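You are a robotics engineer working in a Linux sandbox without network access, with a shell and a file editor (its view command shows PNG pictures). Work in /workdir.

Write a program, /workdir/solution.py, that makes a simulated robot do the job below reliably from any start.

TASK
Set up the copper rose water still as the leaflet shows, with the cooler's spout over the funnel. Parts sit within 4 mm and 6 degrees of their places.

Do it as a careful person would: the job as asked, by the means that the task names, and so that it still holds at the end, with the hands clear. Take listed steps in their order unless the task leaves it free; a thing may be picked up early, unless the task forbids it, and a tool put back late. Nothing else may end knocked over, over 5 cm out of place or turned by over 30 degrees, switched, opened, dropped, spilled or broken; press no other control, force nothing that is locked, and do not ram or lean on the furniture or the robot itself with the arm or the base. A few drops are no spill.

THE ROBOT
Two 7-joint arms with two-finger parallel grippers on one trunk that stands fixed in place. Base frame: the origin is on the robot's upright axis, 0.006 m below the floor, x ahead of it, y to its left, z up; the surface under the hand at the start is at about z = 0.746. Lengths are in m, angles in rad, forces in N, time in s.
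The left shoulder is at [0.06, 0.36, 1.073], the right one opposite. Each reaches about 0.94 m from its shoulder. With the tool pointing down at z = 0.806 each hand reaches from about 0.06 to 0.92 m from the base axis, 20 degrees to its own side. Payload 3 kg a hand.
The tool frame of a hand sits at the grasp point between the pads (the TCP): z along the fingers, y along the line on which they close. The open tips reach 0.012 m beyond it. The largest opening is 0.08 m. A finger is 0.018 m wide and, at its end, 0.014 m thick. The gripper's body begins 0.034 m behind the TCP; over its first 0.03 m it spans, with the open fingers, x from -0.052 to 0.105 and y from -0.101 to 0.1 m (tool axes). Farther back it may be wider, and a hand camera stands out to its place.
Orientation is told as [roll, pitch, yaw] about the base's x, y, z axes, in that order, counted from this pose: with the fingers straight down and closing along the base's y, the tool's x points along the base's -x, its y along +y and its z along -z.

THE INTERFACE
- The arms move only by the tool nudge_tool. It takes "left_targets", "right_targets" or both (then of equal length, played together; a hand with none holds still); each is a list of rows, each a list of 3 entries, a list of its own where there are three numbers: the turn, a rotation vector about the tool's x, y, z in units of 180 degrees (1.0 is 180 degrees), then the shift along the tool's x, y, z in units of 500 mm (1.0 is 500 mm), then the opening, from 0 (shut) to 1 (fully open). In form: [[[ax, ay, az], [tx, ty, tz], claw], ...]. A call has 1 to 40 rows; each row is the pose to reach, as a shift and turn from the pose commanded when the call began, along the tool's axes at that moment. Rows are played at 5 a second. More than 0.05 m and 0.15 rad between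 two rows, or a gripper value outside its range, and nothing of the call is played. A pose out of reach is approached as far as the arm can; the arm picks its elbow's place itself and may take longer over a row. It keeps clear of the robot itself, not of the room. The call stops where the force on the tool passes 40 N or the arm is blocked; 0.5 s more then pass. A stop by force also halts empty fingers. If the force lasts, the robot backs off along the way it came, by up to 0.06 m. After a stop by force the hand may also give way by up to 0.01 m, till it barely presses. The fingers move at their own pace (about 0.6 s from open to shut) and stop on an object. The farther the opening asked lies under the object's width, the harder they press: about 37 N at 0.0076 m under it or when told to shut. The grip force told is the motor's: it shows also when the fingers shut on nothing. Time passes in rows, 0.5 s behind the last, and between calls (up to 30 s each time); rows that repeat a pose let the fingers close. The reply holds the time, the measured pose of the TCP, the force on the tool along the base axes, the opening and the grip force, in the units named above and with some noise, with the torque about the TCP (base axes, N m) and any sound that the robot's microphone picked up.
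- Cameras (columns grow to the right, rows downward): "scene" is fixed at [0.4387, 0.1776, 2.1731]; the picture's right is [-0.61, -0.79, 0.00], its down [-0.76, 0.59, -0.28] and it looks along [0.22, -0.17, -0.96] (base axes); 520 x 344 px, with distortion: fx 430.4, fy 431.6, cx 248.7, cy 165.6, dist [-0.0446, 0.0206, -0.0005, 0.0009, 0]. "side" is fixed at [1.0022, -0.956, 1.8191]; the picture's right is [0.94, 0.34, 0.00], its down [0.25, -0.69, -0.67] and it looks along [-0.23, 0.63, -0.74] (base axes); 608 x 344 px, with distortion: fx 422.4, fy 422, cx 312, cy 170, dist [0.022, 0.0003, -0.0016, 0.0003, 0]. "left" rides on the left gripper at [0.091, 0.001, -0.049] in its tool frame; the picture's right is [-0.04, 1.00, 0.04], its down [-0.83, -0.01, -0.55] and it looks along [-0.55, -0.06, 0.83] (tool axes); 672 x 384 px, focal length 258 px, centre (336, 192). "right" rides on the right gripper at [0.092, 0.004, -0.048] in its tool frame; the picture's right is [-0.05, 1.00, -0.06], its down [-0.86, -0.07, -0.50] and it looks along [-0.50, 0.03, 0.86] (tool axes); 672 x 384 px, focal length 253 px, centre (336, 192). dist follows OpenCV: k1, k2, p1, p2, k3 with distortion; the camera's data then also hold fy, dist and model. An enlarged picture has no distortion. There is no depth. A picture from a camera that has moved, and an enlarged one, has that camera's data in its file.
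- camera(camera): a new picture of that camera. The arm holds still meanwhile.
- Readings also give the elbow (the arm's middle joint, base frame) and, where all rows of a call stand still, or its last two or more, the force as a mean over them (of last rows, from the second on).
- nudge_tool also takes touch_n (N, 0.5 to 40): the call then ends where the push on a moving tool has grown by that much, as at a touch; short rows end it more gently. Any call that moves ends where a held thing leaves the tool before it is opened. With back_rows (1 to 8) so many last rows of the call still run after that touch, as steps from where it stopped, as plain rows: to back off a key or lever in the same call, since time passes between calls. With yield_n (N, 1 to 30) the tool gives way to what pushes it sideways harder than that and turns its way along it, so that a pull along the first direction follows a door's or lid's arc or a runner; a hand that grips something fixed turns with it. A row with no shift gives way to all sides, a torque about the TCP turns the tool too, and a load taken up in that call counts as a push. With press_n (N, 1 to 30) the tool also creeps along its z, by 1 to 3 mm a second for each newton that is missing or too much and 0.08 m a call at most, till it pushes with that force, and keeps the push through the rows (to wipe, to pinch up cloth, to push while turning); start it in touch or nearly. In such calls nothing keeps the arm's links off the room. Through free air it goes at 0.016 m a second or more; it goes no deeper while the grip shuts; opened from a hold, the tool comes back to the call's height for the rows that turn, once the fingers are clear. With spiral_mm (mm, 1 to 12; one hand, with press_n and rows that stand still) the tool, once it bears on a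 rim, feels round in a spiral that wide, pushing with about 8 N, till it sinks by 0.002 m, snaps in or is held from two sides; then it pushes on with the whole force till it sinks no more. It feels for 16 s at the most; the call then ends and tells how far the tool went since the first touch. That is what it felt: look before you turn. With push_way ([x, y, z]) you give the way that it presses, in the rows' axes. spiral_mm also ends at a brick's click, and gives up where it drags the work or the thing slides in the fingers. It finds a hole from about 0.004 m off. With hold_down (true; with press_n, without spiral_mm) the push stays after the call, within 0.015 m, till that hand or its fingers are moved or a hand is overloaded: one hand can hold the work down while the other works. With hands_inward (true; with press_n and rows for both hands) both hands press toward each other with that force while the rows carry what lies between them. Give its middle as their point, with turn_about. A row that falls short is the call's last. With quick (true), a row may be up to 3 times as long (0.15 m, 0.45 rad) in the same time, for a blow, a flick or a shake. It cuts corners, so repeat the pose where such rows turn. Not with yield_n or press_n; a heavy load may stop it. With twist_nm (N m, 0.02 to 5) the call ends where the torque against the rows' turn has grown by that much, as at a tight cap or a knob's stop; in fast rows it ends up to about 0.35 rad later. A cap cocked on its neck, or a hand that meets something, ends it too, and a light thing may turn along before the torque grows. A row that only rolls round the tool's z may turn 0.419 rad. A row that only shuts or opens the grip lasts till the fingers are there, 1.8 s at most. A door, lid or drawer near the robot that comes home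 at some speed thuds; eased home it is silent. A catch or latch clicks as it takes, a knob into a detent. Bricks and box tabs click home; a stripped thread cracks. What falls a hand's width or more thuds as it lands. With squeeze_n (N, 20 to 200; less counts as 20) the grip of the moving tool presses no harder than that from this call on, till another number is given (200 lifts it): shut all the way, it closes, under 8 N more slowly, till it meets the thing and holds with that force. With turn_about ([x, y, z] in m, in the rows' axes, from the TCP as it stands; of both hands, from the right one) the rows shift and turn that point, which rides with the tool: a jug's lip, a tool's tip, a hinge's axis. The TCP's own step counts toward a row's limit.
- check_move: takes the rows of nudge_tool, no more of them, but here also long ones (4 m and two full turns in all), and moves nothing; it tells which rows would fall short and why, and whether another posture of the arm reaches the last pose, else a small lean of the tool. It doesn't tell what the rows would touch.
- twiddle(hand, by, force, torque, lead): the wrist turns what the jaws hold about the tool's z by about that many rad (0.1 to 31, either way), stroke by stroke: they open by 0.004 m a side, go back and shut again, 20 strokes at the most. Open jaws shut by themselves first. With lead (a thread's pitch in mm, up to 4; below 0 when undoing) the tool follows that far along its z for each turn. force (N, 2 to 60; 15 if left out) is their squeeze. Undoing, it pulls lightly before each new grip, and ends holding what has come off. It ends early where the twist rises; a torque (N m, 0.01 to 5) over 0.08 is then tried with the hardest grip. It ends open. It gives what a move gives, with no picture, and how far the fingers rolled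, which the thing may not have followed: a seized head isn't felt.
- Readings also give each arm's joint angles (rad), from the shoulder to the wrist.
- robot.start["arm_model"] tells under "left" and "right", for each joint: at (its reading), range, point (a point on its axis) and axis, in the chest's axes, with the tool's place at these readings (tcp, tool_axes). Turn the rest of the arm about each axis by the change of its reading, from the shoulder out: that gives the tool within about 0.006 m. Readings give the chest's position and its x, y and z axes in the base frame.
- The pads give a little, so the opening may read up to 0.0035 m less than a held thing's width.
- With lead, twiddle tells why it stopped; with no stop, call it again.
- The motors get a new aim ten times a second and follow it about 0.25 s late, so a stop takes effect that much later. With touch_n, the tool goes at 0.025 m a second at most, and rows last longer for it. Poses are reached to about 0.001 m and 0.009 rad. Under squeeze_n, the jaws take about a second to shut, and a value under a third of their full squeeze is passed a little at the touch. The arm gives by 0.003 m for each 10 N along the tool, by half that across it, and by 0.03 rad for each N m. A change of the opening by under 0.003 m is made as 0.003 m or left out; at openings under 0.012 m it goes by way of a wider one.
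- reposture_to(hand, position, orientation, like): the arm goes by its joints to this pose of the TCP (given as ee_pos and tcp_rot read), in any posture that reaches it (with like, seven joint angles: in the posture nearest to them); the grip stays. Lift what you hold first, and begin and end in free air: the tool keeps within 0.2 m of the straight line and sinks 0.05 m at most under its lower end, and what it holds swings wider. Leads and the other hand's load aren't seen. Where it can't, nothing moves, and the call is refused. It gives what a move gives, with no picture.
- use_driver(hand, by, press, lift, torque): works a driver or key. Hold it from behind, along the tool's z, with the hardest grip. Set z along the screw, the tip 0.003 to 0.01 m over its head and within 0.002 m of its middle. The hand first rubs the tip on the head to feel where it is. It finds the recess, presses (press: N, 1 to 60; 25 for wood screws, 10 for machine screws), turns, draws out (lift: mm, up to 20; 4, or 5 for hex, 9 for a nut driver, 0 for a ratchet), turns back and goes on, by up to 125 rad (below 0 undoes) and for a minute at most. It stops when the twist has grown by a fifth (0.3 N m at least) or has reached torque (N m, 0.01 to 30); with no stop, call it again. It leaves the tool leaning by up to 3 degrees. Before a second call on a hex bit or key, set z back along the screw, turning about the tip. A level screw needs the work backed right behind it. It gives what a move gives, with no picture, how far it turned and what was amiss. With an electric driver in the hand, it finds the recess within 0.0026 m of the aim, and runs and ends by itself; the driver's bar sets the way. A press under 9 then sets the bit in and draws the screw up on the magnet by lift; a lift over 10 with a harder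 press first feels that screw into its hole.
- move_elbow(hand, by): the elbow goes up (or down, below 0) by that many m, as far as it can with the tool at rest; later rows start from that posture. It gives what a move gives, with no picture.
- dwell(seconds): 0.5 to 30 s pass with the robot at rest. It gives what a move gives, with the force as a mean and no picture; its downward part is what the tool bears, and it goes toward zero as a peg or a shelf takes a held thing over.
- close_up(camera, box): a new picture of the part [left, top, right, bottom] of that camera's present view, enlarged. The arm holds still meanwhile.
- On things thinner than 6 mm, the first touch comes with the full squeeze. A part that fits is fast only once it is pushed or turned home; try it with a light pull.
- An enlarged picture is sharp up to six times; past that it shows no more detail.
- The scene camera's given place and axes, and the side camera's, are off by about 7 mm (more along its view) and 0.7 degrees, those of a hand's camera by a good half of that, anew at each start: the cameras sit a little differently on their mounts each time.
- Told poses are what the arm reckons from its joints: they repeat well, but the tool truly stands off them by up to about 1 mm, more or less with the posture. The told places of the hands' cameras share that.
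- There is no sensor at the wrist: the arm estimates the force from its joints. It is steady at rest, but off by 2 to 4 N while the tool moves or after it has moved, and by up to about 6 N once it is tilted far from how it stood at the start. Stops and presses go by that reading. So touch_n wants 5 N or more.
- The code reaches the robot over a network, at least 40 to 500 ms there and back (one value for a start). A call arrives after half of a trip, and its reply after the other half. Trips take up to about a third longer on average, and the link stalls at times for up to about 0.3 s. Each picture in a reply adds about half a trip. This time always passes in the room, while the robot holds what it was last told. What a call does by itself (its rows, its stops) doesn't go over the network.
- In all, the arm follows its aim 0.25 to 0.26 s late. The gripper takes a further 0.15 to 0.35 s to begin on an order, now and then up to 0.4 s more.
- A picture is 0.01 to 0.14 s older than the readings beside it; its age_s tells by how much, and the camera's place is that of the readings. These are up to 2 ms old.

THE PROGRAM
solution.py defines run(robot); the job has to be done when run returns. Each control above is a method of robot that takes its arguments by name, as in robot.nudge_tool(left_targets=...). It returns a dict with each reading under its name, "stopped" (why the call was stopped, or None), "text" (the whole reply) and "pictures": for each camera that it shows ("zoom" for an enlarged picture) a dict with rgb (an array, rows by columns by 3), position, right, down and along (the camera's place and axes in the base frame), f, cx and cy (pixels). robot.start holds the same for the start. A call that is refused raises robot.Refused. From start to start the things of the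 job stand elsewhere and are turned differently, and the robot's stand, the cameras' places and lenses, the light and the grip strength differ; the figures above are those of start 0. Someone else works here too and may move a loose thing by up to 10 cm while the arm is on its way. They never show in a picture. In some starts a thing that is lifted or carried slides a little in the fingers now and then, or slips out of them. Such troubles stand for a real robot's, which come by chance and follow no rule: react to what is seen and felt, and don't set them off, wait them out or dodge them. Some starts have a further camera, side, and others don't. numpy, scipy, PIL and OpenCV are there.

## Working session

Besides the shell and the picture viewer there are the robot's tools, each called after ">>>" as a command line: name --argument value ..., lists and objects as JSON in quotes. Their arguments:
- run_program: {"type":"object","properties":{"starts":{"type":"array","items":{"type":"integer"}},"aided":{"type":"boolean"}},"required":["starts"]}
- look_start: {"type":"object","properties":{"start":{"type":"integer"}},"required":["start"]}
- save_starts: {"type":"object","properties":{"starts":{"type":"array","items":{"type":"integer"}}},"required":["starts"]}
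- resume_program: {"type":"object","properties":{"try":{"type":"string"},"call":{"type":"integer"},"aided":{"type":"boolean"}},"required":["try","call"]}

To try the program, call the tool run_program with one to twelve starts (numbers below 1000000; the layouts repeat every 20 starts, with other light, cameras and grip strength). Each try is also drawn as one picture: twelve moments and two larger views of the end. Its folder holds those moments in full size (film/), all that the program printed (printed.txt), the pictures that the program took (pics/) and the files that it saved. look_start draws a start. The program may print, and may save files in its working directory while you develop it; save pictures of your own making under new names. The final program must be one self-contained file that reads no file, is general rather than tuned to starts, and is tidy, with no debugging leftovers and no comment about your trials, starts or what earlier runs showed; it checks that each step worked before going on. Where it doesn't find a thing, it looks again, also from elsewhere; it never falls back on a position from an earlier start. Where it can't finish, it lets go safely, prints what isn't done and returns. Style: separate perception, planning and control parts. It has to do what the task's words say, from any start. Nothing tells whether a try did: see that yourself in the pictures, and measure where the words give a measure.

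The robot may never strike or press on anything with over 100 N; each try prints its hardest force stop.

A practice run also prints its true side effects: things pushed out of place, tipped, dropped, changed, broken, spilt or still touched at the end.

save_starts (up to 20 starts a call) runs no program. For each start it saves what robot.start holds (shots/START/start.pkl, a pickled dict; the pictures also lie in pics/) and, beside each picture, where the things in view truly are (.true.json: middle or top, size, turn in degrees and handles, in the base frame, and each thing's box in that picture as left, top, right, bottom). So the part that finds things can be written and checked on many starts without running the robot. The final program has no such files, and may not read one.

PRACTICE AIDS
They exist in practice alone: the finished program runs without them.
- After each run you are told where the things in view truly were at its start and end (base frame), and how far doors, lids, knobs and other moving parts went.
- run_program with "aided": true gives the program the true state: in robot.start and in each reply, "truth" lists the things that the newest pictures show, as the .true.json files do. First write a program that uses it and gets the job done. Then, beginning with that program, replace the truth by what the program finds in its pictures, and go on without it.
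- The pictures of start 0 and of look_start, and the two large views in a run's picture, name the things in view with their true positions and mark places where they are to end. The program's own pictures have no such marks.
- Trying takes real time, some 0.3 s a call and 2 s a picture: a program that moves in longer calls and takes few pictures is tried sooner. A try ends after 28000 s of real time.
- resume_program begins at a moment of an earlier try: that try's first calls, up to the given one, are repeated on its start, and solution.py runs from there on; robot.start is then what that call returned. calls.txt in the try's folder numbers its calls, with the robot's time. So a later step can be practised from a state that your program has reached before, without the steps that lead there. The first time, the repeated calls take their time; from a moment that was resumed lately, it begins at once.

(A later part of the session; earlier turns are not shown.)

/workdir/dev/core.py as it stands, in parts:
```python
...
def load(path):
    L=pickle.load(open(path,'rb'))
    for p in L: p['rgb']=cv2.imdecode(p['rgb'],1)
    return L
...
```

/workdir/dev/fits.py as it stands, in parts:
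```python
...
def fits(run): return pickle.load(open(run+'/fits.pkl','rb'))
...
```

```bash
cd /workdir && cat src/80_job.py dev/tail.py tools/st.sh tools/build.py tools/ed.py dev/plan.py dev/core.py
```

```text
# ======================================================================================
# Control: the job
# ======================================================================================

ROUGH_TABLE_HEIGHT = 0.742
# Tool x, y, pitch and yaw from which the left hand overlooks its half of the table.
LOOKOUTS = ((0.60, 0.32, 0, 0), (0.74, 0.36, 0.15, -1.57), (0.76, 0.26, 0.35, -3.0),
            (0.68, 0.12, 0, -1.3), (0.62, 0.08, 0, 0), (0.72, 0.12, 0, 1.2))


def lookouts(side):
    sign = SIDES[side]
    return tool_poses([(x, sign * y - 0.06, 1.03, 0, pitch, sign * yaw)
                       for x, y, pitch, yaw in LOOKOUTS])


class Assembler:
    TOUCH = 7
    HOVER = 25 * MM
    TRIES = 4

    def __init__(self, robot):
        self.arms = {side: Arm(robot, side) for side in SIDES}
        self.scene = Scene()
        self.planner = Planner(self.scene, {side: arm.linkage for side, arm in self.arms.items()})

    # ---- moving about

    def travel(self, arm, pose):
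        """Takes the hand through free air to the pose."""
        arm.fly(self.planner.way(arm.side, arm.aim, pose, max(arm.width, arm.opening), arm.load))

    def travel_near(self, arm, pose):
        width = max(arm.width, arm.opening)
        self.travel(arm, self.planner.free_pose(arm.side, pose, width, arm.load))

    @staticmethod
    def parked(arm):
        return norm(arm.pose[:3, 3] - parking(arm.side)) < 0.01

    def park(self, arm):
        if not self.parked(arm):
            self.travel(arm, tool_poses([*parking(arm.side), 0, 0, 0])[0])

    def call_on(self, side):
        """The arm of that side, with the other one out of its way."""
        for arm in self.arms.values():
            if arm.side != side:
                self.park(arm)
        return self.arms[side]

    def tour(self, side):
        """Takes a hand to each of its lookouts in turn."""
        arm = self.call_on(side)
        arm.opening = FULL_OPENING
        for pose in lookouts(side):
            self.travel_near(arm, pose)
            yield arm

    # ---- getting to know the table

    def get_acquainted(self):
        """Finds the table, the board and the parts, and how the cameras sit on the hands."""
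        views, fingertips = {}, {}
        for side, arm in self.arms.items():
            pictures, tools = zip(*[(arm.picture(), arm.pose) for _ in self.tour(side)])
            fingertips[side] = fingertip_view(pictures), Body(OPEN_FINGERTIPS, tools[0])
            arm.mount = rough_mount(*fingertips[side])
            views[side] = [View(picture, arm.mount, fingers(tool, FULL_OPENING))
                           for picture, tool in zip(pictures, tools)]
        all_views = sum(views.values(), [])
        table, _ = find_table(all_views, ROUGH_TABLE_HEIGHT)
        guess = Body(BOARD, frame((table.origin[2] + 0.021) * UP), 0.96)
        guess, _ = Survey(all_views, table).find(guess, slack=5 * MM)
        boards = []
        for side, arm in reversed(self.arms.items()):
            close_views = [arm.look_at(guess.middle, 0.15) for _ in self.tour(side)]
            arm.mount, board, quality = fit_mount(close_views, guess, *fingertips[side], arm.mount)
            if quality < 0.6:
                raise Setback("the board was not found")
            boards.append(board)
            for view in views[side]:
                view.pose = view.told @ arm.mount
        board = replace(boards[0], scale=np.mean([board.scale for board in boards]))
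        self.scene.furnish(all_views, table, board)
        self.scene.take_stock(all_views)

    def look_around(self):
        self.scene.take_stock([arm.look() for side in SIDES for arm in self.tour(side)])

    # ---- taking a part

    def measure(self, name, views, **options):
        if not self.scene.refine(name, views, **options):
            raise Setback(f"the {name} is not where it was")
        return self.scene.bodies[name]

    def grasp(self, arm, transfer):
        name, hold = transfer.step.name, transfer.hold
        wide, width, _ = openings(hold, self.scene.scale)
        arm.opening, part = wide, self.scene.bodies[name]
        self.travel_near(arm, raised(part.pose @ transfer.grip, 0.1))
        for height in (0.05, 0, 0):
            part = self.measure(name, [arm.look_at(part.corners)], tilt=0)
            target = raised(part.pose @ transfer.grip, height)
            if difference(arm.aim, target)[0] > 0.6 * MM and not arm.move(target, 5 * MM, touch_n=10):
                raise Setback(f"the hand met something on its way down to the {name}")
        arm.set_opening(width + 0.01 if hold.from_inside else 0.0)
        if abs(arm.width - width) > 5 * MM:
            arm.set_opening(wide)
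            raise Setback(f"the fingers missed the {name}")
        arm.load = self.scene.bodies.pop(name).at(inverse(arm.pose) @ part.pose)

    def measure_load(self, arm, name):
        """Sees how the part sits in the fingers."""
        if arm.empty:
            raise Setback(f"the {name} slipped out of the fingers")
        points = arm.held.outer(arm.load.shape.filling)
        view = arm.look_at([points, points - 0.015 * UP])
        view.screens = fingers(arm.pose, arm.width)
        held, quality = find_in_hand(view, arm.held, arm.pose)
        if quality < SEEN:
            raise Setback(f"the {name} was not made out in the fingers")
        arm.load = held.at(inverse(arm.pose) @ held.pose)

    # ---- placing a part

    def measure_hosts(self, arm, step, hover):
        """Looks at the part's seat past the load from two sides."""
        views = []
        back = -unit(hover[:3, 0] * (1 - UP))
        for aside in (-1, 1):
            self.travel_near(arm, displaced(hover, 0.04 * (back + aside * hover[:3, 1])))
            views.append(arm.look_at(self.scene.mouths(step), 0.05))
        for joint, mouth in zip(step.joints, self.scene.mouths(step)):
            self.measure(joint.host, views, pivot=mouth)

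    def lower(self, arm, name, goal, depth, fall=0):
        """Brings the held part down to the goal, or to the fall over it; tells whether it got there."""
        def tool_at(height):
            return raised(goal @ inverse(arm.load.pose), height)

        self.travel(arm, arm.linkage.within_reach(tool_at(depth + self.HOVER)[None])[0])
        self.measure_load(arm, name)
        if arm.move(tool_at(depth + 4 * MM), 4 * MM, touch_n=self.TOUCH):
            for push in (self.TOUCH, 2 * self.TOUCH):
                arm.move(tool_at(fall or -7 * MM), 2 * MM, touch_n=push)
                if arm.empty or arm.held.origin[2] - goal[2, 3] < fall + 2.5 * MM:
                    return True
        arm.rise(goal[2, 3] + depth + self.HOVER - arm.held.origin[2])
        return False

    def set_down(self, arm, transfer):
        step, in_place = transfer.step, transfer.spot is None
        goal = self.scene.goal(step) if in_place else transfer.spot
        depth, fall = np.array([step.depth, step.fall]) * MM * self.scene.scale * in_place
        for _ in range(3):
            self.measure_load(arm, step.name)
            turn = self.planner.turn_to_place(arm.side, step, transfer.hold, arm.load, goal)
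            if in_place:
                tool = goal @ turn @ inverse(arm.load.pose)
                self.measure_hosts(arm, step, raised(tool, depth + self.HOVER))
                goal = self.scene.goal(step)
            if self.lower(arm, step.name, goal @ turn, depth, fall):
                return goal @ turn
        raise Setback(f"the {step.name} does not go into its seat")

    def let_go(self, arm, transfer, pose):
        """Opens the jaws, leaves the part and sees how it came to rest near the pose."""
        name, gripping = transfer.step.name, arm.opening
        for _ in range(4):
            arm.set_opening(openings(transfer.hold, self.scene.scale)[2])
            if arm.empty:
                break
            arm.set_opening(gripping)
            arm.rise(3 * MM)
        part = self.scene.bodies[name] = arm.load.at(pose)
        arm.load = None
        views = [arm.look_at(part.corners)]
        arm.rise(0.04)
        self.travel_near(arm, raised(arm.aim, 0.03))
        views.append(arm.look_at(part.corners))
        if transfer.sliding:
            turns = [part.at(part.pose @ frame(yaw=yaw * DEG)) for yaw in range(-14, 15)]
            self.scene.bodies[name] = ranked(views, turns, spread_over(8 * MM, 2 * MM), 2 * MM)[0][0]
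        self.measure(name, views, tilt=0.03)

    def slide(self, arm, transfer):
        """Draws the held thing over the table to its spot; returns how far it got."""
        start = arm.held.pose
        arm.move(transfer.spot @ inverse(arm.load.pose), 2 * MM, touch_n=15)
        others = set(transfer.sliding) - {transfer.step.name}
        self.scene.bodies.update(self.scene.moved(others, arm.held.pose @ inverse(start)))
        return arm.held.pose

    def carry_out(self, transfer):
        """Makes the transfer. After a setback, a part that is still held goes back."""
        arm = self.call_on(transfer.side)
        self.grasp(arm, transfer)
        if transfer.sliding:
            self.let_go(arm, transfer, self.slide(arm, transfer))
            return
        source, lift = arm.held.pose, self.planner.lift(arm.held)
        try:
            arm.rise(lift)
            pose = self.set_down(arm, transfer)
        except Setback:
            if not arm.empty:
                self.lower(arm, transfer.step.name, source, lift - self.HOVER)
                self.let_go(arm, transfer, source)
            raise
        self.let_go(arm, transfer, pose)

    # ---- the whole job

    def withdraw(self):
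        """Takes the hands up and out of whatever they were at."""
        for arm in self.arms.values():
            if arm.empty:
                arm.load = None
            if not self.parked(arm):
                arm.rise(0.05)

    def advance(self, step):
        """Makes one move toward getting the step done."""
        if step.name not in self.scene.bodies:
            raise Setback(f"the {step.name} was not found")
        transfer = self.planner.transfer(step)
        if np.isinf(transfer.cost):
            raise Setback(f"no hand can bring the {step.name} to its place")
        self.carry_out(transfer)

    def install(self, step):
        for _ in range(self.TRIES):
            try:
                self.advance(step)
            except Setback as setback:
                print(f"Looking again, since {setback}.")
                self.withdraw()
                self.look_around()
            if step.name in self.scene.bodies and self.scene.seated(step):
                self.scene.installed.append(step.name)
                return
        raise Setback(f"the {step.name} could not be put in its place")


def run(robot):
    assembler = Assembler(robot)
    try:
        assembler.get_acquainted()
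        slide = assembler.planner.board_move()
        if slide:
            assembler.carry_out(slide)
        for step in STEPS:
            assembler.install(step)
        for arm in assembler.arms.values():
            assembler.park(arm)
    except Setback as setback:
        print("Not done:", setback)


# ---------------- debug tail (dev only)
import time, pickle, os, traceback
np.set_printoptions(precision=1, suppress=True, linewidth=200)
_T0 = time.time(); _LOG = open('log.txt', 'w'); _N = [0]; _TRUTH = {}; _FITS = []; _CUR = ['start']
_SH = {id(v): k for k, v in list(globals().items()) if isinstance(v, Shape)}
def log(*a): print(f'{time.time()-_T0:4.0f}', *a, file=_LOG, flush=True)
def _pb(b): return (_SH[id(b.shape)], b.pose, b.scale)
def _draw(view, b, others):
    im = view.rgb[..., ::-1].copy()
    _, px, _, o = view.trace(b, max(MM, 6 * view.pixel_size(b.middle)), others)
    for p, f in zip(px[view.shows(px)], o[view.shows(px)]): cv2.circle(im, tuple(np.round(p * 16).astype(int)), 13, (0, 255, 0) if f else (255, 255, 0), -1, cv2.LINE_AA, 4)
    return im
def _pv(v):
    if not hasattr(v, 'file'):
        _N[0] += 1; v.file = f'v{_N[0]:03d}.png'; os.makedirs('v', exist_ok=True); cv2.imwrite('v/' + v.file, v.rgb[..., ::-1], [cv2.IMWRITE_PNG_COMPRESSION, 1])
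    return dict(file=v.file, pose=v.pose, told=v.told, focal=v.focal, centre=v.centre, screens=[_pb(s) for s in v.screens])
def _rv(a, b): return Rotation.from_matrix(b[:3, :3] @ a[:3, :3].T).as_rotvec() / DEG
def _keep(kind, name, views, a, b, others, **k):
    _FITS.append(dict(kind=kind, step=_CUR[0], name=name, views=[_pv(v) for v in views], a=_pb(a), b=_pb(b), others=[_pb(o) for o in others], **k)); return f'#{len(_FITS)-1}'
def wrapm(cls, name):
    def deco(f):
        old = getattr(cls, name); setattr(cls, name, lambda s, *a, **k: f(old, s, *a, **k))
    return deco
@wrapm(Scene, 'refine')
def _(old, s, name, views, *a, **k):
    b0 = s.bodies[name]; r = old(s, name, views, *a, **k); _, q, b = _LAST[0]
    log('  fit', _keep('fit', name, views, b0, b, s.around(name), q=q), name, len(views), f'q {q:.2f} d', (b.middle - b0.middle) * 1e3, 'at', b.middle * 1e3, 'tilt', b.pose[:2, 2] / DEG, f'yaw {yaw_of(b.pose)/DEG:.1f}'); return r
@wrapm(Scene, 'take_stock')
def _(old, s, views, *a, **k):
    _FITS.append(dict(kind='stock', views=[_pv(v) for v in views], bodies={n: _pb(b) for n, b in s.bodies.items()}, installed=list(s.installed), scale=s.scale, level=s.level))
    r = old(s, views, *a, **k); log('stock', f'#{len(_FITS)-1} scale {s.scale:.4f} level {s.level:.4f} missing', [t.name for t in STEPS if t.name not in s.bodies]); return r
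@wrapm(Survey, 'find')
def _(old, s, body, *a, **k):
    r = old(s, body, *a, **k); log('   find', _SH[id(body.shape)], f'{r[1]:.2f}', r[0].middle * 1e3); return r
_fb = fit_body; _LAST = [None]
def fit_body(views, *a, **k):
    r = _fb(views, *a, **k); _LAST[0] = (views, r[1], r[0]); return r
_fh = find_in_hand
def find_in_hand(view, h0, tool, *a, **k):
    h, q = _fh(view, h0, tool, *a, **k); d = (h.origin - h0.origin) * 1e3
    log('  load', _keep('load', _CUR[0], [view], h0, h, [], tool=tool, q=q), f'q {q:.2f}', 'rot', _rv(h0.pose, h.pose), 'foot', d, 'tilt', h.pose[:2, 2] / DEG, f'NOTE {_CUR[0]} slid' if norm(d) > 2.5 else ''); return h, q
@wrapm(Assembler, 'carry_out')
def _(old, s, t, *a, **k):
    _CUR[0] = t.step.name
    log('==', t.step.name, t.side, f'hold {t.step.holds.index(t.hold) if t.hold in t.step.holds else 9} cost {t.cost:.1f}', 'pitch,yaw', s.arms[t.side].linkage.values(s.scene.bodies[t.step.name].pose @ t.grip)[4:] / DEG, '' if t.spot is None else f'SPOT {t.spot[:3,3]*1e3}', *t.sliding); return old(s, t, *a, **k)
@wrapm(Assembler, 'let_go')
def _(old, s, arm, t, *a, **k):
    step = t.step; g = s.scene.goal(step) if t.spot is None else t.spot; log('  RELEASE off', (arm.held.origin - g[:3, 3]) * 1e3, 'F', arm.force)
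    try: return old(s, arm, t, *a, **k)
    finally:
        b = s.scene.bodies.get(step.name)
        if b: log('  RESULT', step.name, 'off', (b.origin - g[:3, 3]) * 1e3, f'tilt {tilt_of(b.pose)/DEG:.1f} yaw {wrap(yaw_of(b.pose)-yaw_of(g), step.shape.period or 1e-6)/DEG:.1f} q {_LAST[0][1]:.2f}')
@wrapm(Setback, '__init__')
def _(old, s, *a): log('SETBACK', *a); old(s, *a)
class _Robot:
    def __init__(s, r): s.r = r; s.start = r.start; s.Refused = r.Refused; s.n = 0
    def __getattr__(s, name):
        def call(**k):
            s.n += 1; rep = getattr(s.r, name)(**k)
            if name == 'nudge_tool':
                h = 'left' if 'left_targets' in k else 'right'; g = {a: b for a, b in k.items() if 'targets' not in a}
                log(f'     mv c{s.n} t{rep["t"]:.0f} {h[0]} n{len(k[h+"_targets"])}', g or '', np.array(rep[h + '_ee_pos']) * 1e3, np.array(rep[h + '_tcp_rot']) / DEG, 'F', np.array(rep[h + '_force']), f'w {rep[h+"_width"]*1e3:.1f}', 'q', np.array(rep[h + '_joint angles']), ('STOP ' + rep['stopped'][:60]) if rep['stopped'] else '', *[f'{a}={b}' for a, b in rep.items() if 'sound' in a or 'hear' in a or 'micro' in a])
            if rep.get('truth'): _TRUTH[s.n] = rep['truth']
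            return rep
        return call
_run = run
def run(robot):
    try: _run(_Robot(robot))
    finally: pickle.dump((_FITS, _TRUTH), open('fits.pkl', 'wb')); log('end')
#!/bin/bash
# summary of run $1
for d in $(ls -d /workdir/runs/$1_start* | sort -V); do echo "${d##*/}: $(grep -c 'RESULT' $d/log.txt) results, $(grep -c ' stock' $d/log.txt) surveys, $(tail -n1 $d/log.txt | cut -c1-12)"; grep -E 'SETBACK|NOTE' $d/log.txt | cut -c1-120; done
import glob,sys
s='\n\n'.join(open(f).read() for f in sorted(glob.glob('/workdir/src/*.py')))
if len(sys.argv)>1: s+=''.join(open(f'/workdir/dev/{n}.py').read() for n in sys.argv[1:])
compile(s,'solution.py','exec'); open('/workdir/solution.py','w').write(s); print(len(s.splitlines()),'lines')
import glob
def F(n): return glob.glob(f'/workdir/src/{n}_*.py')[0] if str(n).isdigit() else '/workdir/'+n
def sub(n,a,b,count=1):
    s=open(F(n)).read(); assert s.count(a)>=1 and (count==0 or s.count(a)==count),(n,a,s.count(a)); open(F(n),'w').write(s.replace(a,b))
def cut(n,a,b,new):
    """replace from the start of a up to (not including) b"""
    s=open(F(n)).read(); i=s.index(a); j=len(s) if b is None else s.index(b,i); open(F(n),'w').write(s[:i]+new+s[j:])
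from core import *
import time,os
B=pickle.load(open('dev/boards.pkl','rb'))
st0=pickle.load(open('shots/0/start.pkl','rb'))
def scene_of(st,fresh=False):
    f=f'dev/scene{st}.pkl'; names={id(v):k for k,v in globals().items() if isinstance(v,Shape)}
    if fresh or not os.path.exists(f):
        L=survey_log(st); V=[mkview(p,B[st,p['cam']][0]) for p in L if p['tag']=='full']
        t,q=find_table(V,.746); S=Scene(); S.furnish(V,t,Body(BOARD,B[st,'left'][1],B[st,'left'][2])); S.take_stock(V)
        err=[min([norm((b.origin-true_body(t,S.scale).origin)[:2]) for b in S.bodies.values() if b.shape is true_body(t,1).shape]+[9]) for t in truths(st)]
        print(st,'table',round(q,2),t.origin*1e3,'leaf',S.bodies['leaflet'].scale.round(2),'n',len(S.bodies),'err',round(max(err)*1e3,1))
        pickle.dump((S.scale,S.level,{k:(names[id(b.shape)],b.pose,b.scale) for k,b in S.bodies.items()}),open(f,'wb'))
    S=Scene.__new__(Scene); S.scale,S.level,b=pickle.load(open(f,'rb')); S.bodies={k:Body(globals()[n],p,s) for k,(n,p,s) in b.items()}; S.installed=[]
    return S
def simulate(S):
    P=Planner(S,{h:Linkage(h,st0) for h in SIDES}); o=[]
    def do(T):
        b=S.bodies[T.step.name]; v=P.linkages[T.side].values(b.pose@T.grip); k=T.step.holds.index(T.hold)
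        if abs(v[4])>31*DEG or k or T.spot is not None or T.cost>6.5: o.append(f'{T.step.name[:4]} {T.side[0]}{v[4]/DEG:.0f}{"*"*k}:{T.cost:.0f}'+('>' if T.spot is not None else '')+('>' if T.sliding else ''))
        S.bodies.update(S.moved(T.sliding or [T.step.name],(S.goal(T.step) if T.spot is None else T.spot)@inverse(b.pose)))
    T=P.board_move()
    if T: do(T)
    for step in STEPS:
        for k in range(4):
            T=P.transfer(step); do(T)
            if T.spot is None: break
        S.installed.append(step.name)
    return o
if __name__=='__main__':
  for a in sys.argv[1:]:
    st,*j=map(int,a.split(':')); S=scene_of(st); t0=time.time()
    if j:
        M=scene_of(j[0]).bodies['table'].pose@inverse(S.bodies['table'].pose); S.bodies=S.moved(list(S.bodies),M); S.level=S.bodies['table'].origin[2]
    print(a,*simulate(S),f'({time.time()-t0:.0f}s)',flush=True)
import sys,glob,pickle,re; sys.path[:0]=['/workdir/dev','/workdir/tools']
for _f in sorted(glob.glob('/workdir/src/*.py')): exec(compile(open(_f).read(),_f,'exec'))
from mont import mont
np.set_printoptions(precision=2,suppress=True,linewidth=170)
def load(path):
    L=pickle.load(open(path,'rb'))
    for p in L: p['rgb']=cv2.imdecode(p['rgb'],1)
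    return L
def draw(view,bodies,others=(),k=1,im=None):
    im=cv2.resize(view.rgb[...,::-1],None,fx=k,fy=k,interpolation=cv2.INTER_CUBIC) if im is None else im
    for b in bodies:
        _,px,_,o=view.trace(b,max(MM,5*view.pixel_size(b.middle)/k),[x for x in others if x is not b])
        for p,f in zip(px[view.shows(px)],o[view.shows(px)]): cv2.circle(im,tuple(np.round(((p+.5)*k-.5)*16).astype(int)),13,(0,255,0) if f else (255,255,0),-1,cv2.LINE_AA,4)
    return im
def fit_dims(make,d0,groups,reach=2*MM,sd=1.0,shift=(3e-3,)*3,turn=(.02,)*3):
    """groups: list of [views, pose]; each has its own free pose. d in mm."""
    d=np.array(d0,float); d0=d.copy(); n=len(d); X=np.zeros((len(groups),6)); sp=np.r_[shift,turn]+1e-9
    for tol in np.r_[np.geomspace(reach/2,.25*MM,7),.25*MM,.25*MM]:
        for it in range(2):
            S=make(d); Sd=[make(d+1e-4*e) for e in np.eye(n)]
            N=np.diag(np.r_[np.ones(n)/np.square(sd),np.concatenate([1/(sp if len(g_)<4 else np.array(g_[3]))**2 for g_ in groups])]); g=-N@np.r_[d-d0,X.ravel()]; Q=[]
            for gi,(views,pose,scale,*_) in enumerate(groups):
                B=lambda x,S=S: Body(S,displaced(pose,x[:3],x[3:]),scale); b=B(X[gi])
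                for v in views:
                    m=EdgeMatch(v,b,3*tol); step=np.clip(5*m.pixel,MM,4*MM); eye=b.inner(v.eye)
                    if not len(m.points): continue
                    allp=S.edges(eye,step)[0]; from scipy.spatial import cKDTree
                    J=np.zeros((len(m.points),len(g)))
                    for j,s in enumerate(Sd):
                        q=s.edges(eye,step)[0]; dist,idx=cKDTree(q).query(m.points)
                        J[:,j]=np.where(dist<5e-6,np.sum((v.project(b.outer(q[idx]))-m.pixels)*m.normals,1)/1e-4,0)
                    for j in range(6): J[:,n+gi*6+j]=m.shift(B(X[gi]+1e-6*np.eye(6)[j]))/1e-6
                    gap,tr=m.nearest(np.zeros(len(J)),tol); w=tr*np.where(m.outline,1,.4)/max(tol/m.pixel,1)**2/2
                    N+=(J.T*w)@J; g+=J.T@(w*gap); Q.append(m.nearest(np.zeros(len(J)),.5*MM)[1][m.outline].mean())
            dx=np.linalg.solve(N,g); d+=dx[:n]; X+=dx[n:].reshape(-1,6)
    S=make(d)
    return d,np.sqrt(np.diag(np.linalg.inv(N)))[:n],[Body(S,displaced(p,x[:3],x[3:]),sc) for (_,p,sc,*_),x in zip(groups,X)],np.array(Q)
import json
NAMES={'spirit burner':'BURNER','tripod leg':'LEG','tripod ring':'RING','copper boiler':'BOILER','sieve plate':'PLATE','copper column':'COLUMN','petal sieve':'PETALS','copper dome':'DOME','wooden pillar':'PILLAR','blue phial':'PHIAL','small funnel':'FUNNEL','copper cooler':'COOLER','cooling coil':'COIL','swan neck pipe':'PIPE'}
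def true_body(t,s):
    S=globals()[NAMES[t['name']]]
    return Body(S,frame(t['centre'],t['yaw']*DEG)@frame(-(S.low+S.high)/2*s),s)
def truths(st): return json.load(open(f'/workdir/shots/{st%20}/pics/000_side.true.json'))['things']
def survey_log(st): return load(f'/workdir/runs/{"007" if st<10 else "008"}_start{st}/log.pkl')
def mkview(p,M=np.eye(4)):
    pos,R,w,_=p['arms'][p['cam']]; T=frame(pos); T[:3,:3]=R
    return View(p,M,fingers(T,w))
```

View /workdir/start0/pics/000_side.png

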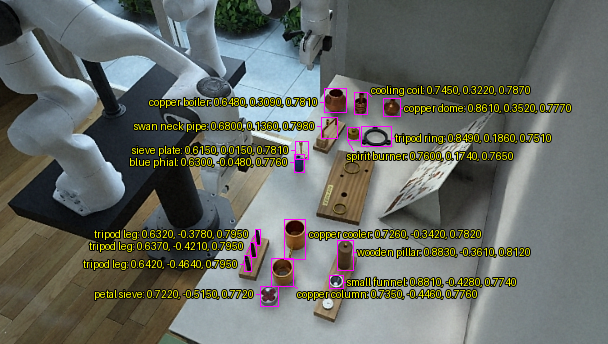

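```bash
cd /workdir && ls runs runs/017_start1; for s in 1 4; do echo "--- $s"; grep -n -B6 -A6 'left the tool' runs/017_start$s/log.txt | cut -c1-190; done; cat runs/017_start4/printed.txt; free -m; df -h /workdir | tail -1
```

```text
runs:
002_start0
003_start0
004_start0
005_start0
006_start0
007_start0
007_start1
007_start2
007_start3
007_start4
007_start5
007_start6
007_start7
007_start8
007_start9
008_start10
008_start11
008_start12
008_start13
008_start14
008_start15
008_start16
008_start17
008_start18
008_start19
009_start0
010_start0
011_start0
012_start0
014_start10
015_start0
015_start1
015_start2
015_start3
016_start0
016_start1
016_start2
016_start3
016_start4
016_start5
017_start0
017_start1
017_start2
017_start3
017_start4
017_start5

runs/017_start1:
calls.txt
film
film.png
fits.pkl
log.txt
pics
printed.txt
solution.py
v
--- 1
129- 284   fit #23 third leg 1 q 0.96 d [ 0.3  0.1 -0.3] at [ 611.3 -411.9  794.3] tilt [0. 0.] yaw 76.6
130- 286      mv c135 t356 r n14 {'touch_n': 10} [ 611.5 -412.1  817.4] [ -0.1  -6.2 126.4] F [-1.  -2.8 -0.9] w 29.7 q [-0.3  0.5  0.1  2.1  0.   0.6 -2.4] 
131- 287   fit #24 third leg 1 q 0.95 d [-0.1  0.4 -0.4] at [ 611.2 -411.5  793.9] tilt [0. 0.] yaw 76.6
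132- 288      mv c137 t359 r n5  [ 611.5 -412.   817.5] [ -0.1  -5.7 126.4] F [-1.4 -1.7 -1.1] w 11.5 q [-0.3  0.5  0.1  2.1  0.   0.6 -2.3] 
133- 291      mv c138 t362 r n12  [ 611.4 -411.7  867.3] [ -0.1  -5.7 126.4] F [-1.  -1.3 -0.3] w 11.8 q [-0.3  0.4  0.2  2.2  0.   0.7 -2.3] 
134- 292   load #25 q 0.93 rot [ 0.1  0.2 -0. ] foot [-0.5  0.3  0.3] tilt [ 0.2 -0.1] 
135: 295      mv c140 t367 r n23  [ 787.  -171.6  933.6] [-0.1 -5.5 61.8] F [-1.3 -2.4 -0.8] w 0.0 q [ 0.2  0.7  0.1  1.3  0.   1.  -0.9] STOP stopped in row 15 (right hand): the held thing 
136- 295 SETBACK the right hand was stopped on its way
137- 296      mv c141 t370 r n12  [ 786.8 -171.9  983.2] [-0.2 -5.6 61.9] F [ 0.1 -1.4 -0.5] w 0.0 q [ 0.2  0.7  0.1  1.3  0.   1.1 -0.8] 
138- 298      mv c142 t375 r n23  [ 419.8 -330.  1080.1] [-0.2  0.   0.3] F [ 0.2 -1.3 -0.3] w 0.0 q [ 0.1 -0.6  0.   2.6  0.   1.1  0.1] 
139- 300      mv c143 t379 l n15  [ 600.1  260.7 1029.6] [0.2 0.  0. ] F [ 0.1 -3.   0.4] w 80.1 q [ 1.   0.1 -0.8  2.1  0.1  1.   0.1] 
140- 302      mv c145 t384 l n20  [ 740.   300.3 1029.9] [ -0.2   8.8 -90.1] F [ 0.3 -1.7 -0.6] w 80.1 q [ 0.6  0.5 -0.6  1.5  0.1  1.2 -1.6] 
141- 305      mv c147 t390 l n20  [ 760.3  200.8 1029.7] [  -0.3   20.  -172.1] F [ 0.9 -0.8  0.7] w 80.1 q [ 0.5  0.4 -0.3  1.7 -0.   0.7 -2.7] 
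--- 4
107- 247      mv c113 t287 r n14 {'touch_n': 10} [ 599.7 -313.9  813.9] [-0.2 17.8 73.4] F [ 0.3 -0.3  0.9] w 29.7 q [ 0.3  0.5 -0.1  2.1 -0.4  0.7 -0.8] 
108- 248   fit #17 second leg 1 q 0.96 d [ 0.2  0.5 -0.9] at [ 600.4 -313.9  789.1] tilt [0. 0.] yaw 73.3
109- 248      mv c115 t289 r n4 {'touch_n': 10} [ 600.1 -313.1  813.1] [-0.2 17.8 73.4] F [0.2 0.3 0.8] w 29.7 q [ 0.3  0.5 -0.1  2.1 -0.4  0.7 -0.8] 
110- 250      mv c116 t291 r n5  [ 600.2 -313.1  813.1] [-0.1 18.3 73.4] F [0.2 0.3 0.5] w 11.4 q [ 0.3  0.5 -0.1  2.1 -0.4  0.7 -0.8] 
111- 252      mv c117 t294 r n12  [ 600.1 -313.6  863. ] [-0.1 18.3 73.4] F [ 0.7  1.2 -0.8] w 11.4 q [ 0.3  0.4 -0.1  2.1 -0.3  0.8 -0.9] 
112- 253   load #18 q 0.93 rot [ 0.1 -0.2  0. ] foot [-0.2  0.4  0. ] tilt [-0.2 -0.1] 
113: 255      mv c119 t297 r n13  [ 664.3 -180.4  863.7] [  0.3  18.1 124.9] F [ 0.5 -0.4 -0.4] w 0.0 q [ 0.3  0.5  0.   1.9 -0.5  0.7 -1.4] STOP stopped in row 10 (right hand): the held thi
114- 255 SETBACK the right hand was stopped on its way
115- 256      mv c120 t300 r n12  [ 664.3 -180.6  913.6] [  0.2  18.  124.7] F [ 0.9  0.4 -1. ] w 0.0 q [ 0.3  0.4  0.   2.  -0.5  0.8 -1.5] 
116- 258      mv c121 t304 r n16  [ 547.5 -251.6 1080. ] [ 0.   9.3 65.2] F [0.  1.7 0.3] w 0.0 q [ 0.2 -0.1  0.   2.1 -0.1  1.2 -0.8] 
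117- 259      mv c122 t307 r n15  [ 420.  -329.9 1079.5] [ 0.1 -0.1 -0.1] F [ 0.2 -0.2 -0.3] w 0.0 q [ 0.1 -0.6  0.   2.6  0.   1.1  0.1] 
118- 261      mv c123 t311 l n15  [ 600.3  260.5 1029.7] [ 0.1 -0.2  0.1] F [-1.4  0.1  0.2] w 80.1 q [ 0.8  0.1 -0.6  2.1  0.   1.   0.2] 
119- 264      mv c125 t316 l n20  [ 739.9  300.8 1030.7] [  0.2   8.7 -90. ] F [-1.2  1.1  0.5] w 80.1 q [ 0.5  0.5 -0.5  1.5  0.1  1.2 -1.5] 
Looking again, since the right hand was stopped on its way.
Looking again, since the third leg was not found.
Looking again, since the third leg was not found.
Looking again, since the third leg was not found.
Looking again, since the third leg was not found.
Not done: the third leg could not be put in its place
               total        used        free      shared  buff/cache   available
Mem:            3984         342        3575          13         296        3642
Swap:              0           0           0
/dev/vda        252G  3.7G   78G   5% /
```

```bash
cd /workdir && cat dev/tr.py dev/fits.py && python - <<'E'
import pickle
F,T=pickle.load(open('runs/017_start4/fits.pkl','rb'))
for n in sorted(T):
    if 117<=n<=130:
        for t in T[n]:
            if 'leg' in t['name'] and abs(t['centre'][2]-0.79)>0.012: print(n,t)
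E
grep -h ' fit #' runs/017_start*/log.txt | sed -E 's/.*fit #[0-9]+ //' | awk '{n=$1; i=2; if ($2!~/^[0-9]/){n=n"_"$2;i=3}; k=n" "$i; q=$(i+2); c[k]++; s[k]+=q; if(!(k in m)||q<m[k])m[k]=q} END{for(k in c) printf "%s n%d mean %.2f min %.2f\n",k,c[k],s[k]/c[k],m[k]}' | sort | paste - - | column -t
```

```text
from fits import *
run=rundir(sys.argv[1]); F,T=fits(run); last=[]
lo,hi=(int(sys.argv[3]),int(sys.argv[4])) if len(sys.argv)>3 else (0,9999)
for n,t in T.items():
    cur=[(x['name'][-6:],x['centre'],x['tilt']) for x in (t['things'] if isinstance(t,dict) else t) if re.search(sys.argv[2],x['name'])]
    new=[c for c in cur if c not in last]; last=cur
    if new and lo<=n<=hi: print(n,*[f'{a} {np.round(np.array(b)*1e3).astype(int)} t{c}' for a,b,c in new],end=' | ')
print()
from core import *
import os
def B_(t): return Body(globals()[t[0]],t[1],t[2])
def V_(run,d):
    v=View.__new__(View); v.rgb=np.ascontiguousarray(cv2.imread(f'{run}/v/{d["file"]}')[...,::-1]); v.size=np.array(v.rgb.shape[1::-1]); v.pose,v.told,v.focal,v.centre=d['pose'],d['told'],d['focal'],d['centre']; v.screens=tuple(map(B_,d['screens'])); v._responses={}; return v
def rundir(r): return glob.glob(f'/workdir/runs/{r}')[0] if '_' in r else sorted(glob.glob(f'/workdir/runs/*_start{r}'))[-1]
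def fits(run): return pickle.load(open(run+'/fits.pkl','rb'))
if __name__=='__main__':
    run=rundir(sys.argv[1]); F,_=fits(run); ims=[]
    for a in sys.argv[3:]:
        i,_,k=a.partition(':'); f=F[int(i)]
        for d in (f['views'] if not k else [f['views'][int(j)] for j in k.split(',')]):
            v=V_(run,d); ims.append(draw(v,[B_(f['b'])],[B_(o) for o in f['others']]) if 'b' in f else v.rgb[...,::-1].copy())
            cv2.putText(ims[-1],a,(5,20),0,.7,(255,0,255),2)
    c=int(sys.argv[2]); cv2.imwrite('/workdir/pics/m.png',mont(ims,c,min(1,2.2/c)))
117 {'name': 'tripod leg', 'centre': [0.6, -0.315, 0.839], 'size': [0.012, 0.012, 0.091], 'yaw': -77.0, 'tilt': 0, 'foot_top_z': [0.793, 0.884]}
118 {'name': 'tripod leg', 'centre': [0.6, -0.315, 0.839], 'size': [0.012, 0.012, 0.091], 'yaw': -77.0, 'tilt': 0, 'foot_top_z': [0.793, 0.884]}
119 {'name': 'tripod leg', 'centre': [0.695, -0.186, 0.746], 'size': [0.012, 0.012, 0.091], 'yaw': 100.0, 'tilt': 91, 'foot_top_z': [0.738, 0.754]}
120 {'name': 'tripod leg', 'centre': [0.686, -0.157, 0.745], 'size': [0.012, 0.012, 0.091], 'yaw': -74.0, 'tilt': 90, 'foot_top_z': [0.737, 0.753]}
121 {'name': 'tripod leg', 'centre': [0.686, -0.157, 0.745], 'size': [0.012, 0.012, 0.091], 'yaw': -74.0, 'tilt': 90, 'foot_top_z': [0.737, 0.753]}
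122 {'name': 'tripod leg', 'centre': [0.686, -0.157, 0.745], 'size': [0.012, 0.012, 0.091], 'yaw': -74.0, 'tilt': 90, 'foot_top_z': [0.737, 0.753]}
123 {'name': 'tripod leg', 'centre': [0.686, -0.157, 0.745], 'size': [0.012, 0.012, 0.091], 'yaw': -74.0, 'tilt': 90, 'foot_top_z': [0.737, 0.753]}
124 {'name': 'tripod leg', 'centre': [0.686, -0.157, 0.745], 'size': [0.012, 0.012, 0.091], 'yaw': -74.0, 'tilt': 90, 'foot_top_z': [0.737, 0.753]}
125 {'name': 'tripod leg', 'centre': [0.686, -0.157, 0.745], 'size': [0.012, 0.012, 0.091], 'yaw': -74.0, 'tilt': 90, 'foot_top_z': [0.737, 0.753]}
126 {'name': 'tripod leg', 'centre': [0.686, -0.157, 0.745], 'size': [0.012, 0.012, 0.091], 'yaw': -74.0, 'tilt': 90, 'foot_top_z': [0.737, 0.753]}
127 {'name': 'tripod leg', 'centre': [0.686, -0.157, 0.745], 'size': [0.012, 0.012, 0.091], 'yaw': -74.0, 'tilt': 90, 'foot_top_z': [0.737, 0.753]}
128 {'name': 'tripod leg', 'centre': [0.686, -0.157, 0.745], 'size': [0.012, 0.012, 0.091], 'yaw': -74.0, 'tilt': 90, 'foot_top_z': [0.737, 0.753]}
129 {'name': 'tripod leg', 'centre': [0.686, -0.157, 0.745], 'size': [0.012, 0.012, 0.091], 'yaw': -74.0, 'tilt': 90, 'foot_top_z': [0.737, 0.753]}
130 {'name': 'tripod leg', 'centre': [0.686, -0.157, 0.745], 'size': [0.012, 0.012, 0.091], 'yaw': -74.0, 'tilt': 90, 'foot_top_z': [0.737, 0.753]}bash: column: command not found
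```

```bash
cd /workdir && grep -h ' fit #' runs/017_start*/log.txt | sed -E 's/.*fit #[0-9]+ //' | awk '{n=$1; i=2; if ($2!~/^[0-9]/){n=$2;i=3}; k=n" "$i; q=$(i+2); c[k]++; s[k]+=q; if(!(k in m)||q<m[k])m[k]=q} END{for(k in c) printf "%s: %.2f/%.2f\n",k,s[k]/c[k],m[k]}' | sort | tr '\n' ';'; echo; grep ' stock' runs/017_start4/log.txt runs/017_start1/log.txt runs/017_start5/log.txt| cut -c1-80; python dev/fits.py 4 2 19:6,8,9,10
```

```text
board 2: 0.89/0.80;boiler 1: 0.81/0.74;boiler 2: 0.84/0.70;burner 1: 0.90/0.85;burner 2: 0.89/0.86;coil 1: 0.81/0.76;coil 2: 0.54/0.00;column 1: 0.85/0.82;column 2: 0.80/0.78;cooler 1: 0.89/0.87;cooler 2: 0.87/0.85;dome 1: 0.89/0.83;dome 2: 0.81/0.77;funnel 1: 0.91/0.88;funnel 2: 0.88/0.82;leg 1: 0.95/0.91;leg 2: 0.88/0.61;phial 1: 0.87/0.84;phial 2: 0.87/0.83;pillar 1: 0.85/0.79;pillar 2: 0.85/0.81;pipe 1: 0.78/0.49;pipe 2: 0.75/0.19;plate 1: 0.80/0.01;plate 2: 0.85/0.83;ring 1: 0.80/0.73;ring 2: 0.82/0.78;sieve 1: 0.75/0.68;sieve 2: 0.85/0.83;thermometer 1: 0.81/0.69;thermometer 2: 0.89/0.87;
runs/017_start4/log.txt: 155 stock #0 scale 0.9719 level 0.7395 missing []
runs/017_start4/log.txt: 312 stock #19 scale 0.9719 level 0.7395 missing ['third
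runs/017_start4/log.txt: 407 stock #27 scale 0.9719 level 0.7395 missing ['third
runs/017_start4/log.txt: 469 stock #28 scale 0.9719 level 0.7395 missing ['third
runs/017_start4/log.txt: 531 stock #29 scale 0.9719 level 0.7395 missing ['third
runs/017_start4/log.txt: 593 stock #30 scale 0.9719 level 0.7395 missing ['third
runs/017_start1/log.txt: 156 stock #0 scale 0.9957 level 0.7424 missing []
runs/017_start5/log.txt: 156 stock #0 scale 0.9460 level 0.7303 missing []
runs/017_start5/log.txt: 440 stock #47 scale 0.9460 level 0.7303 missing []
```

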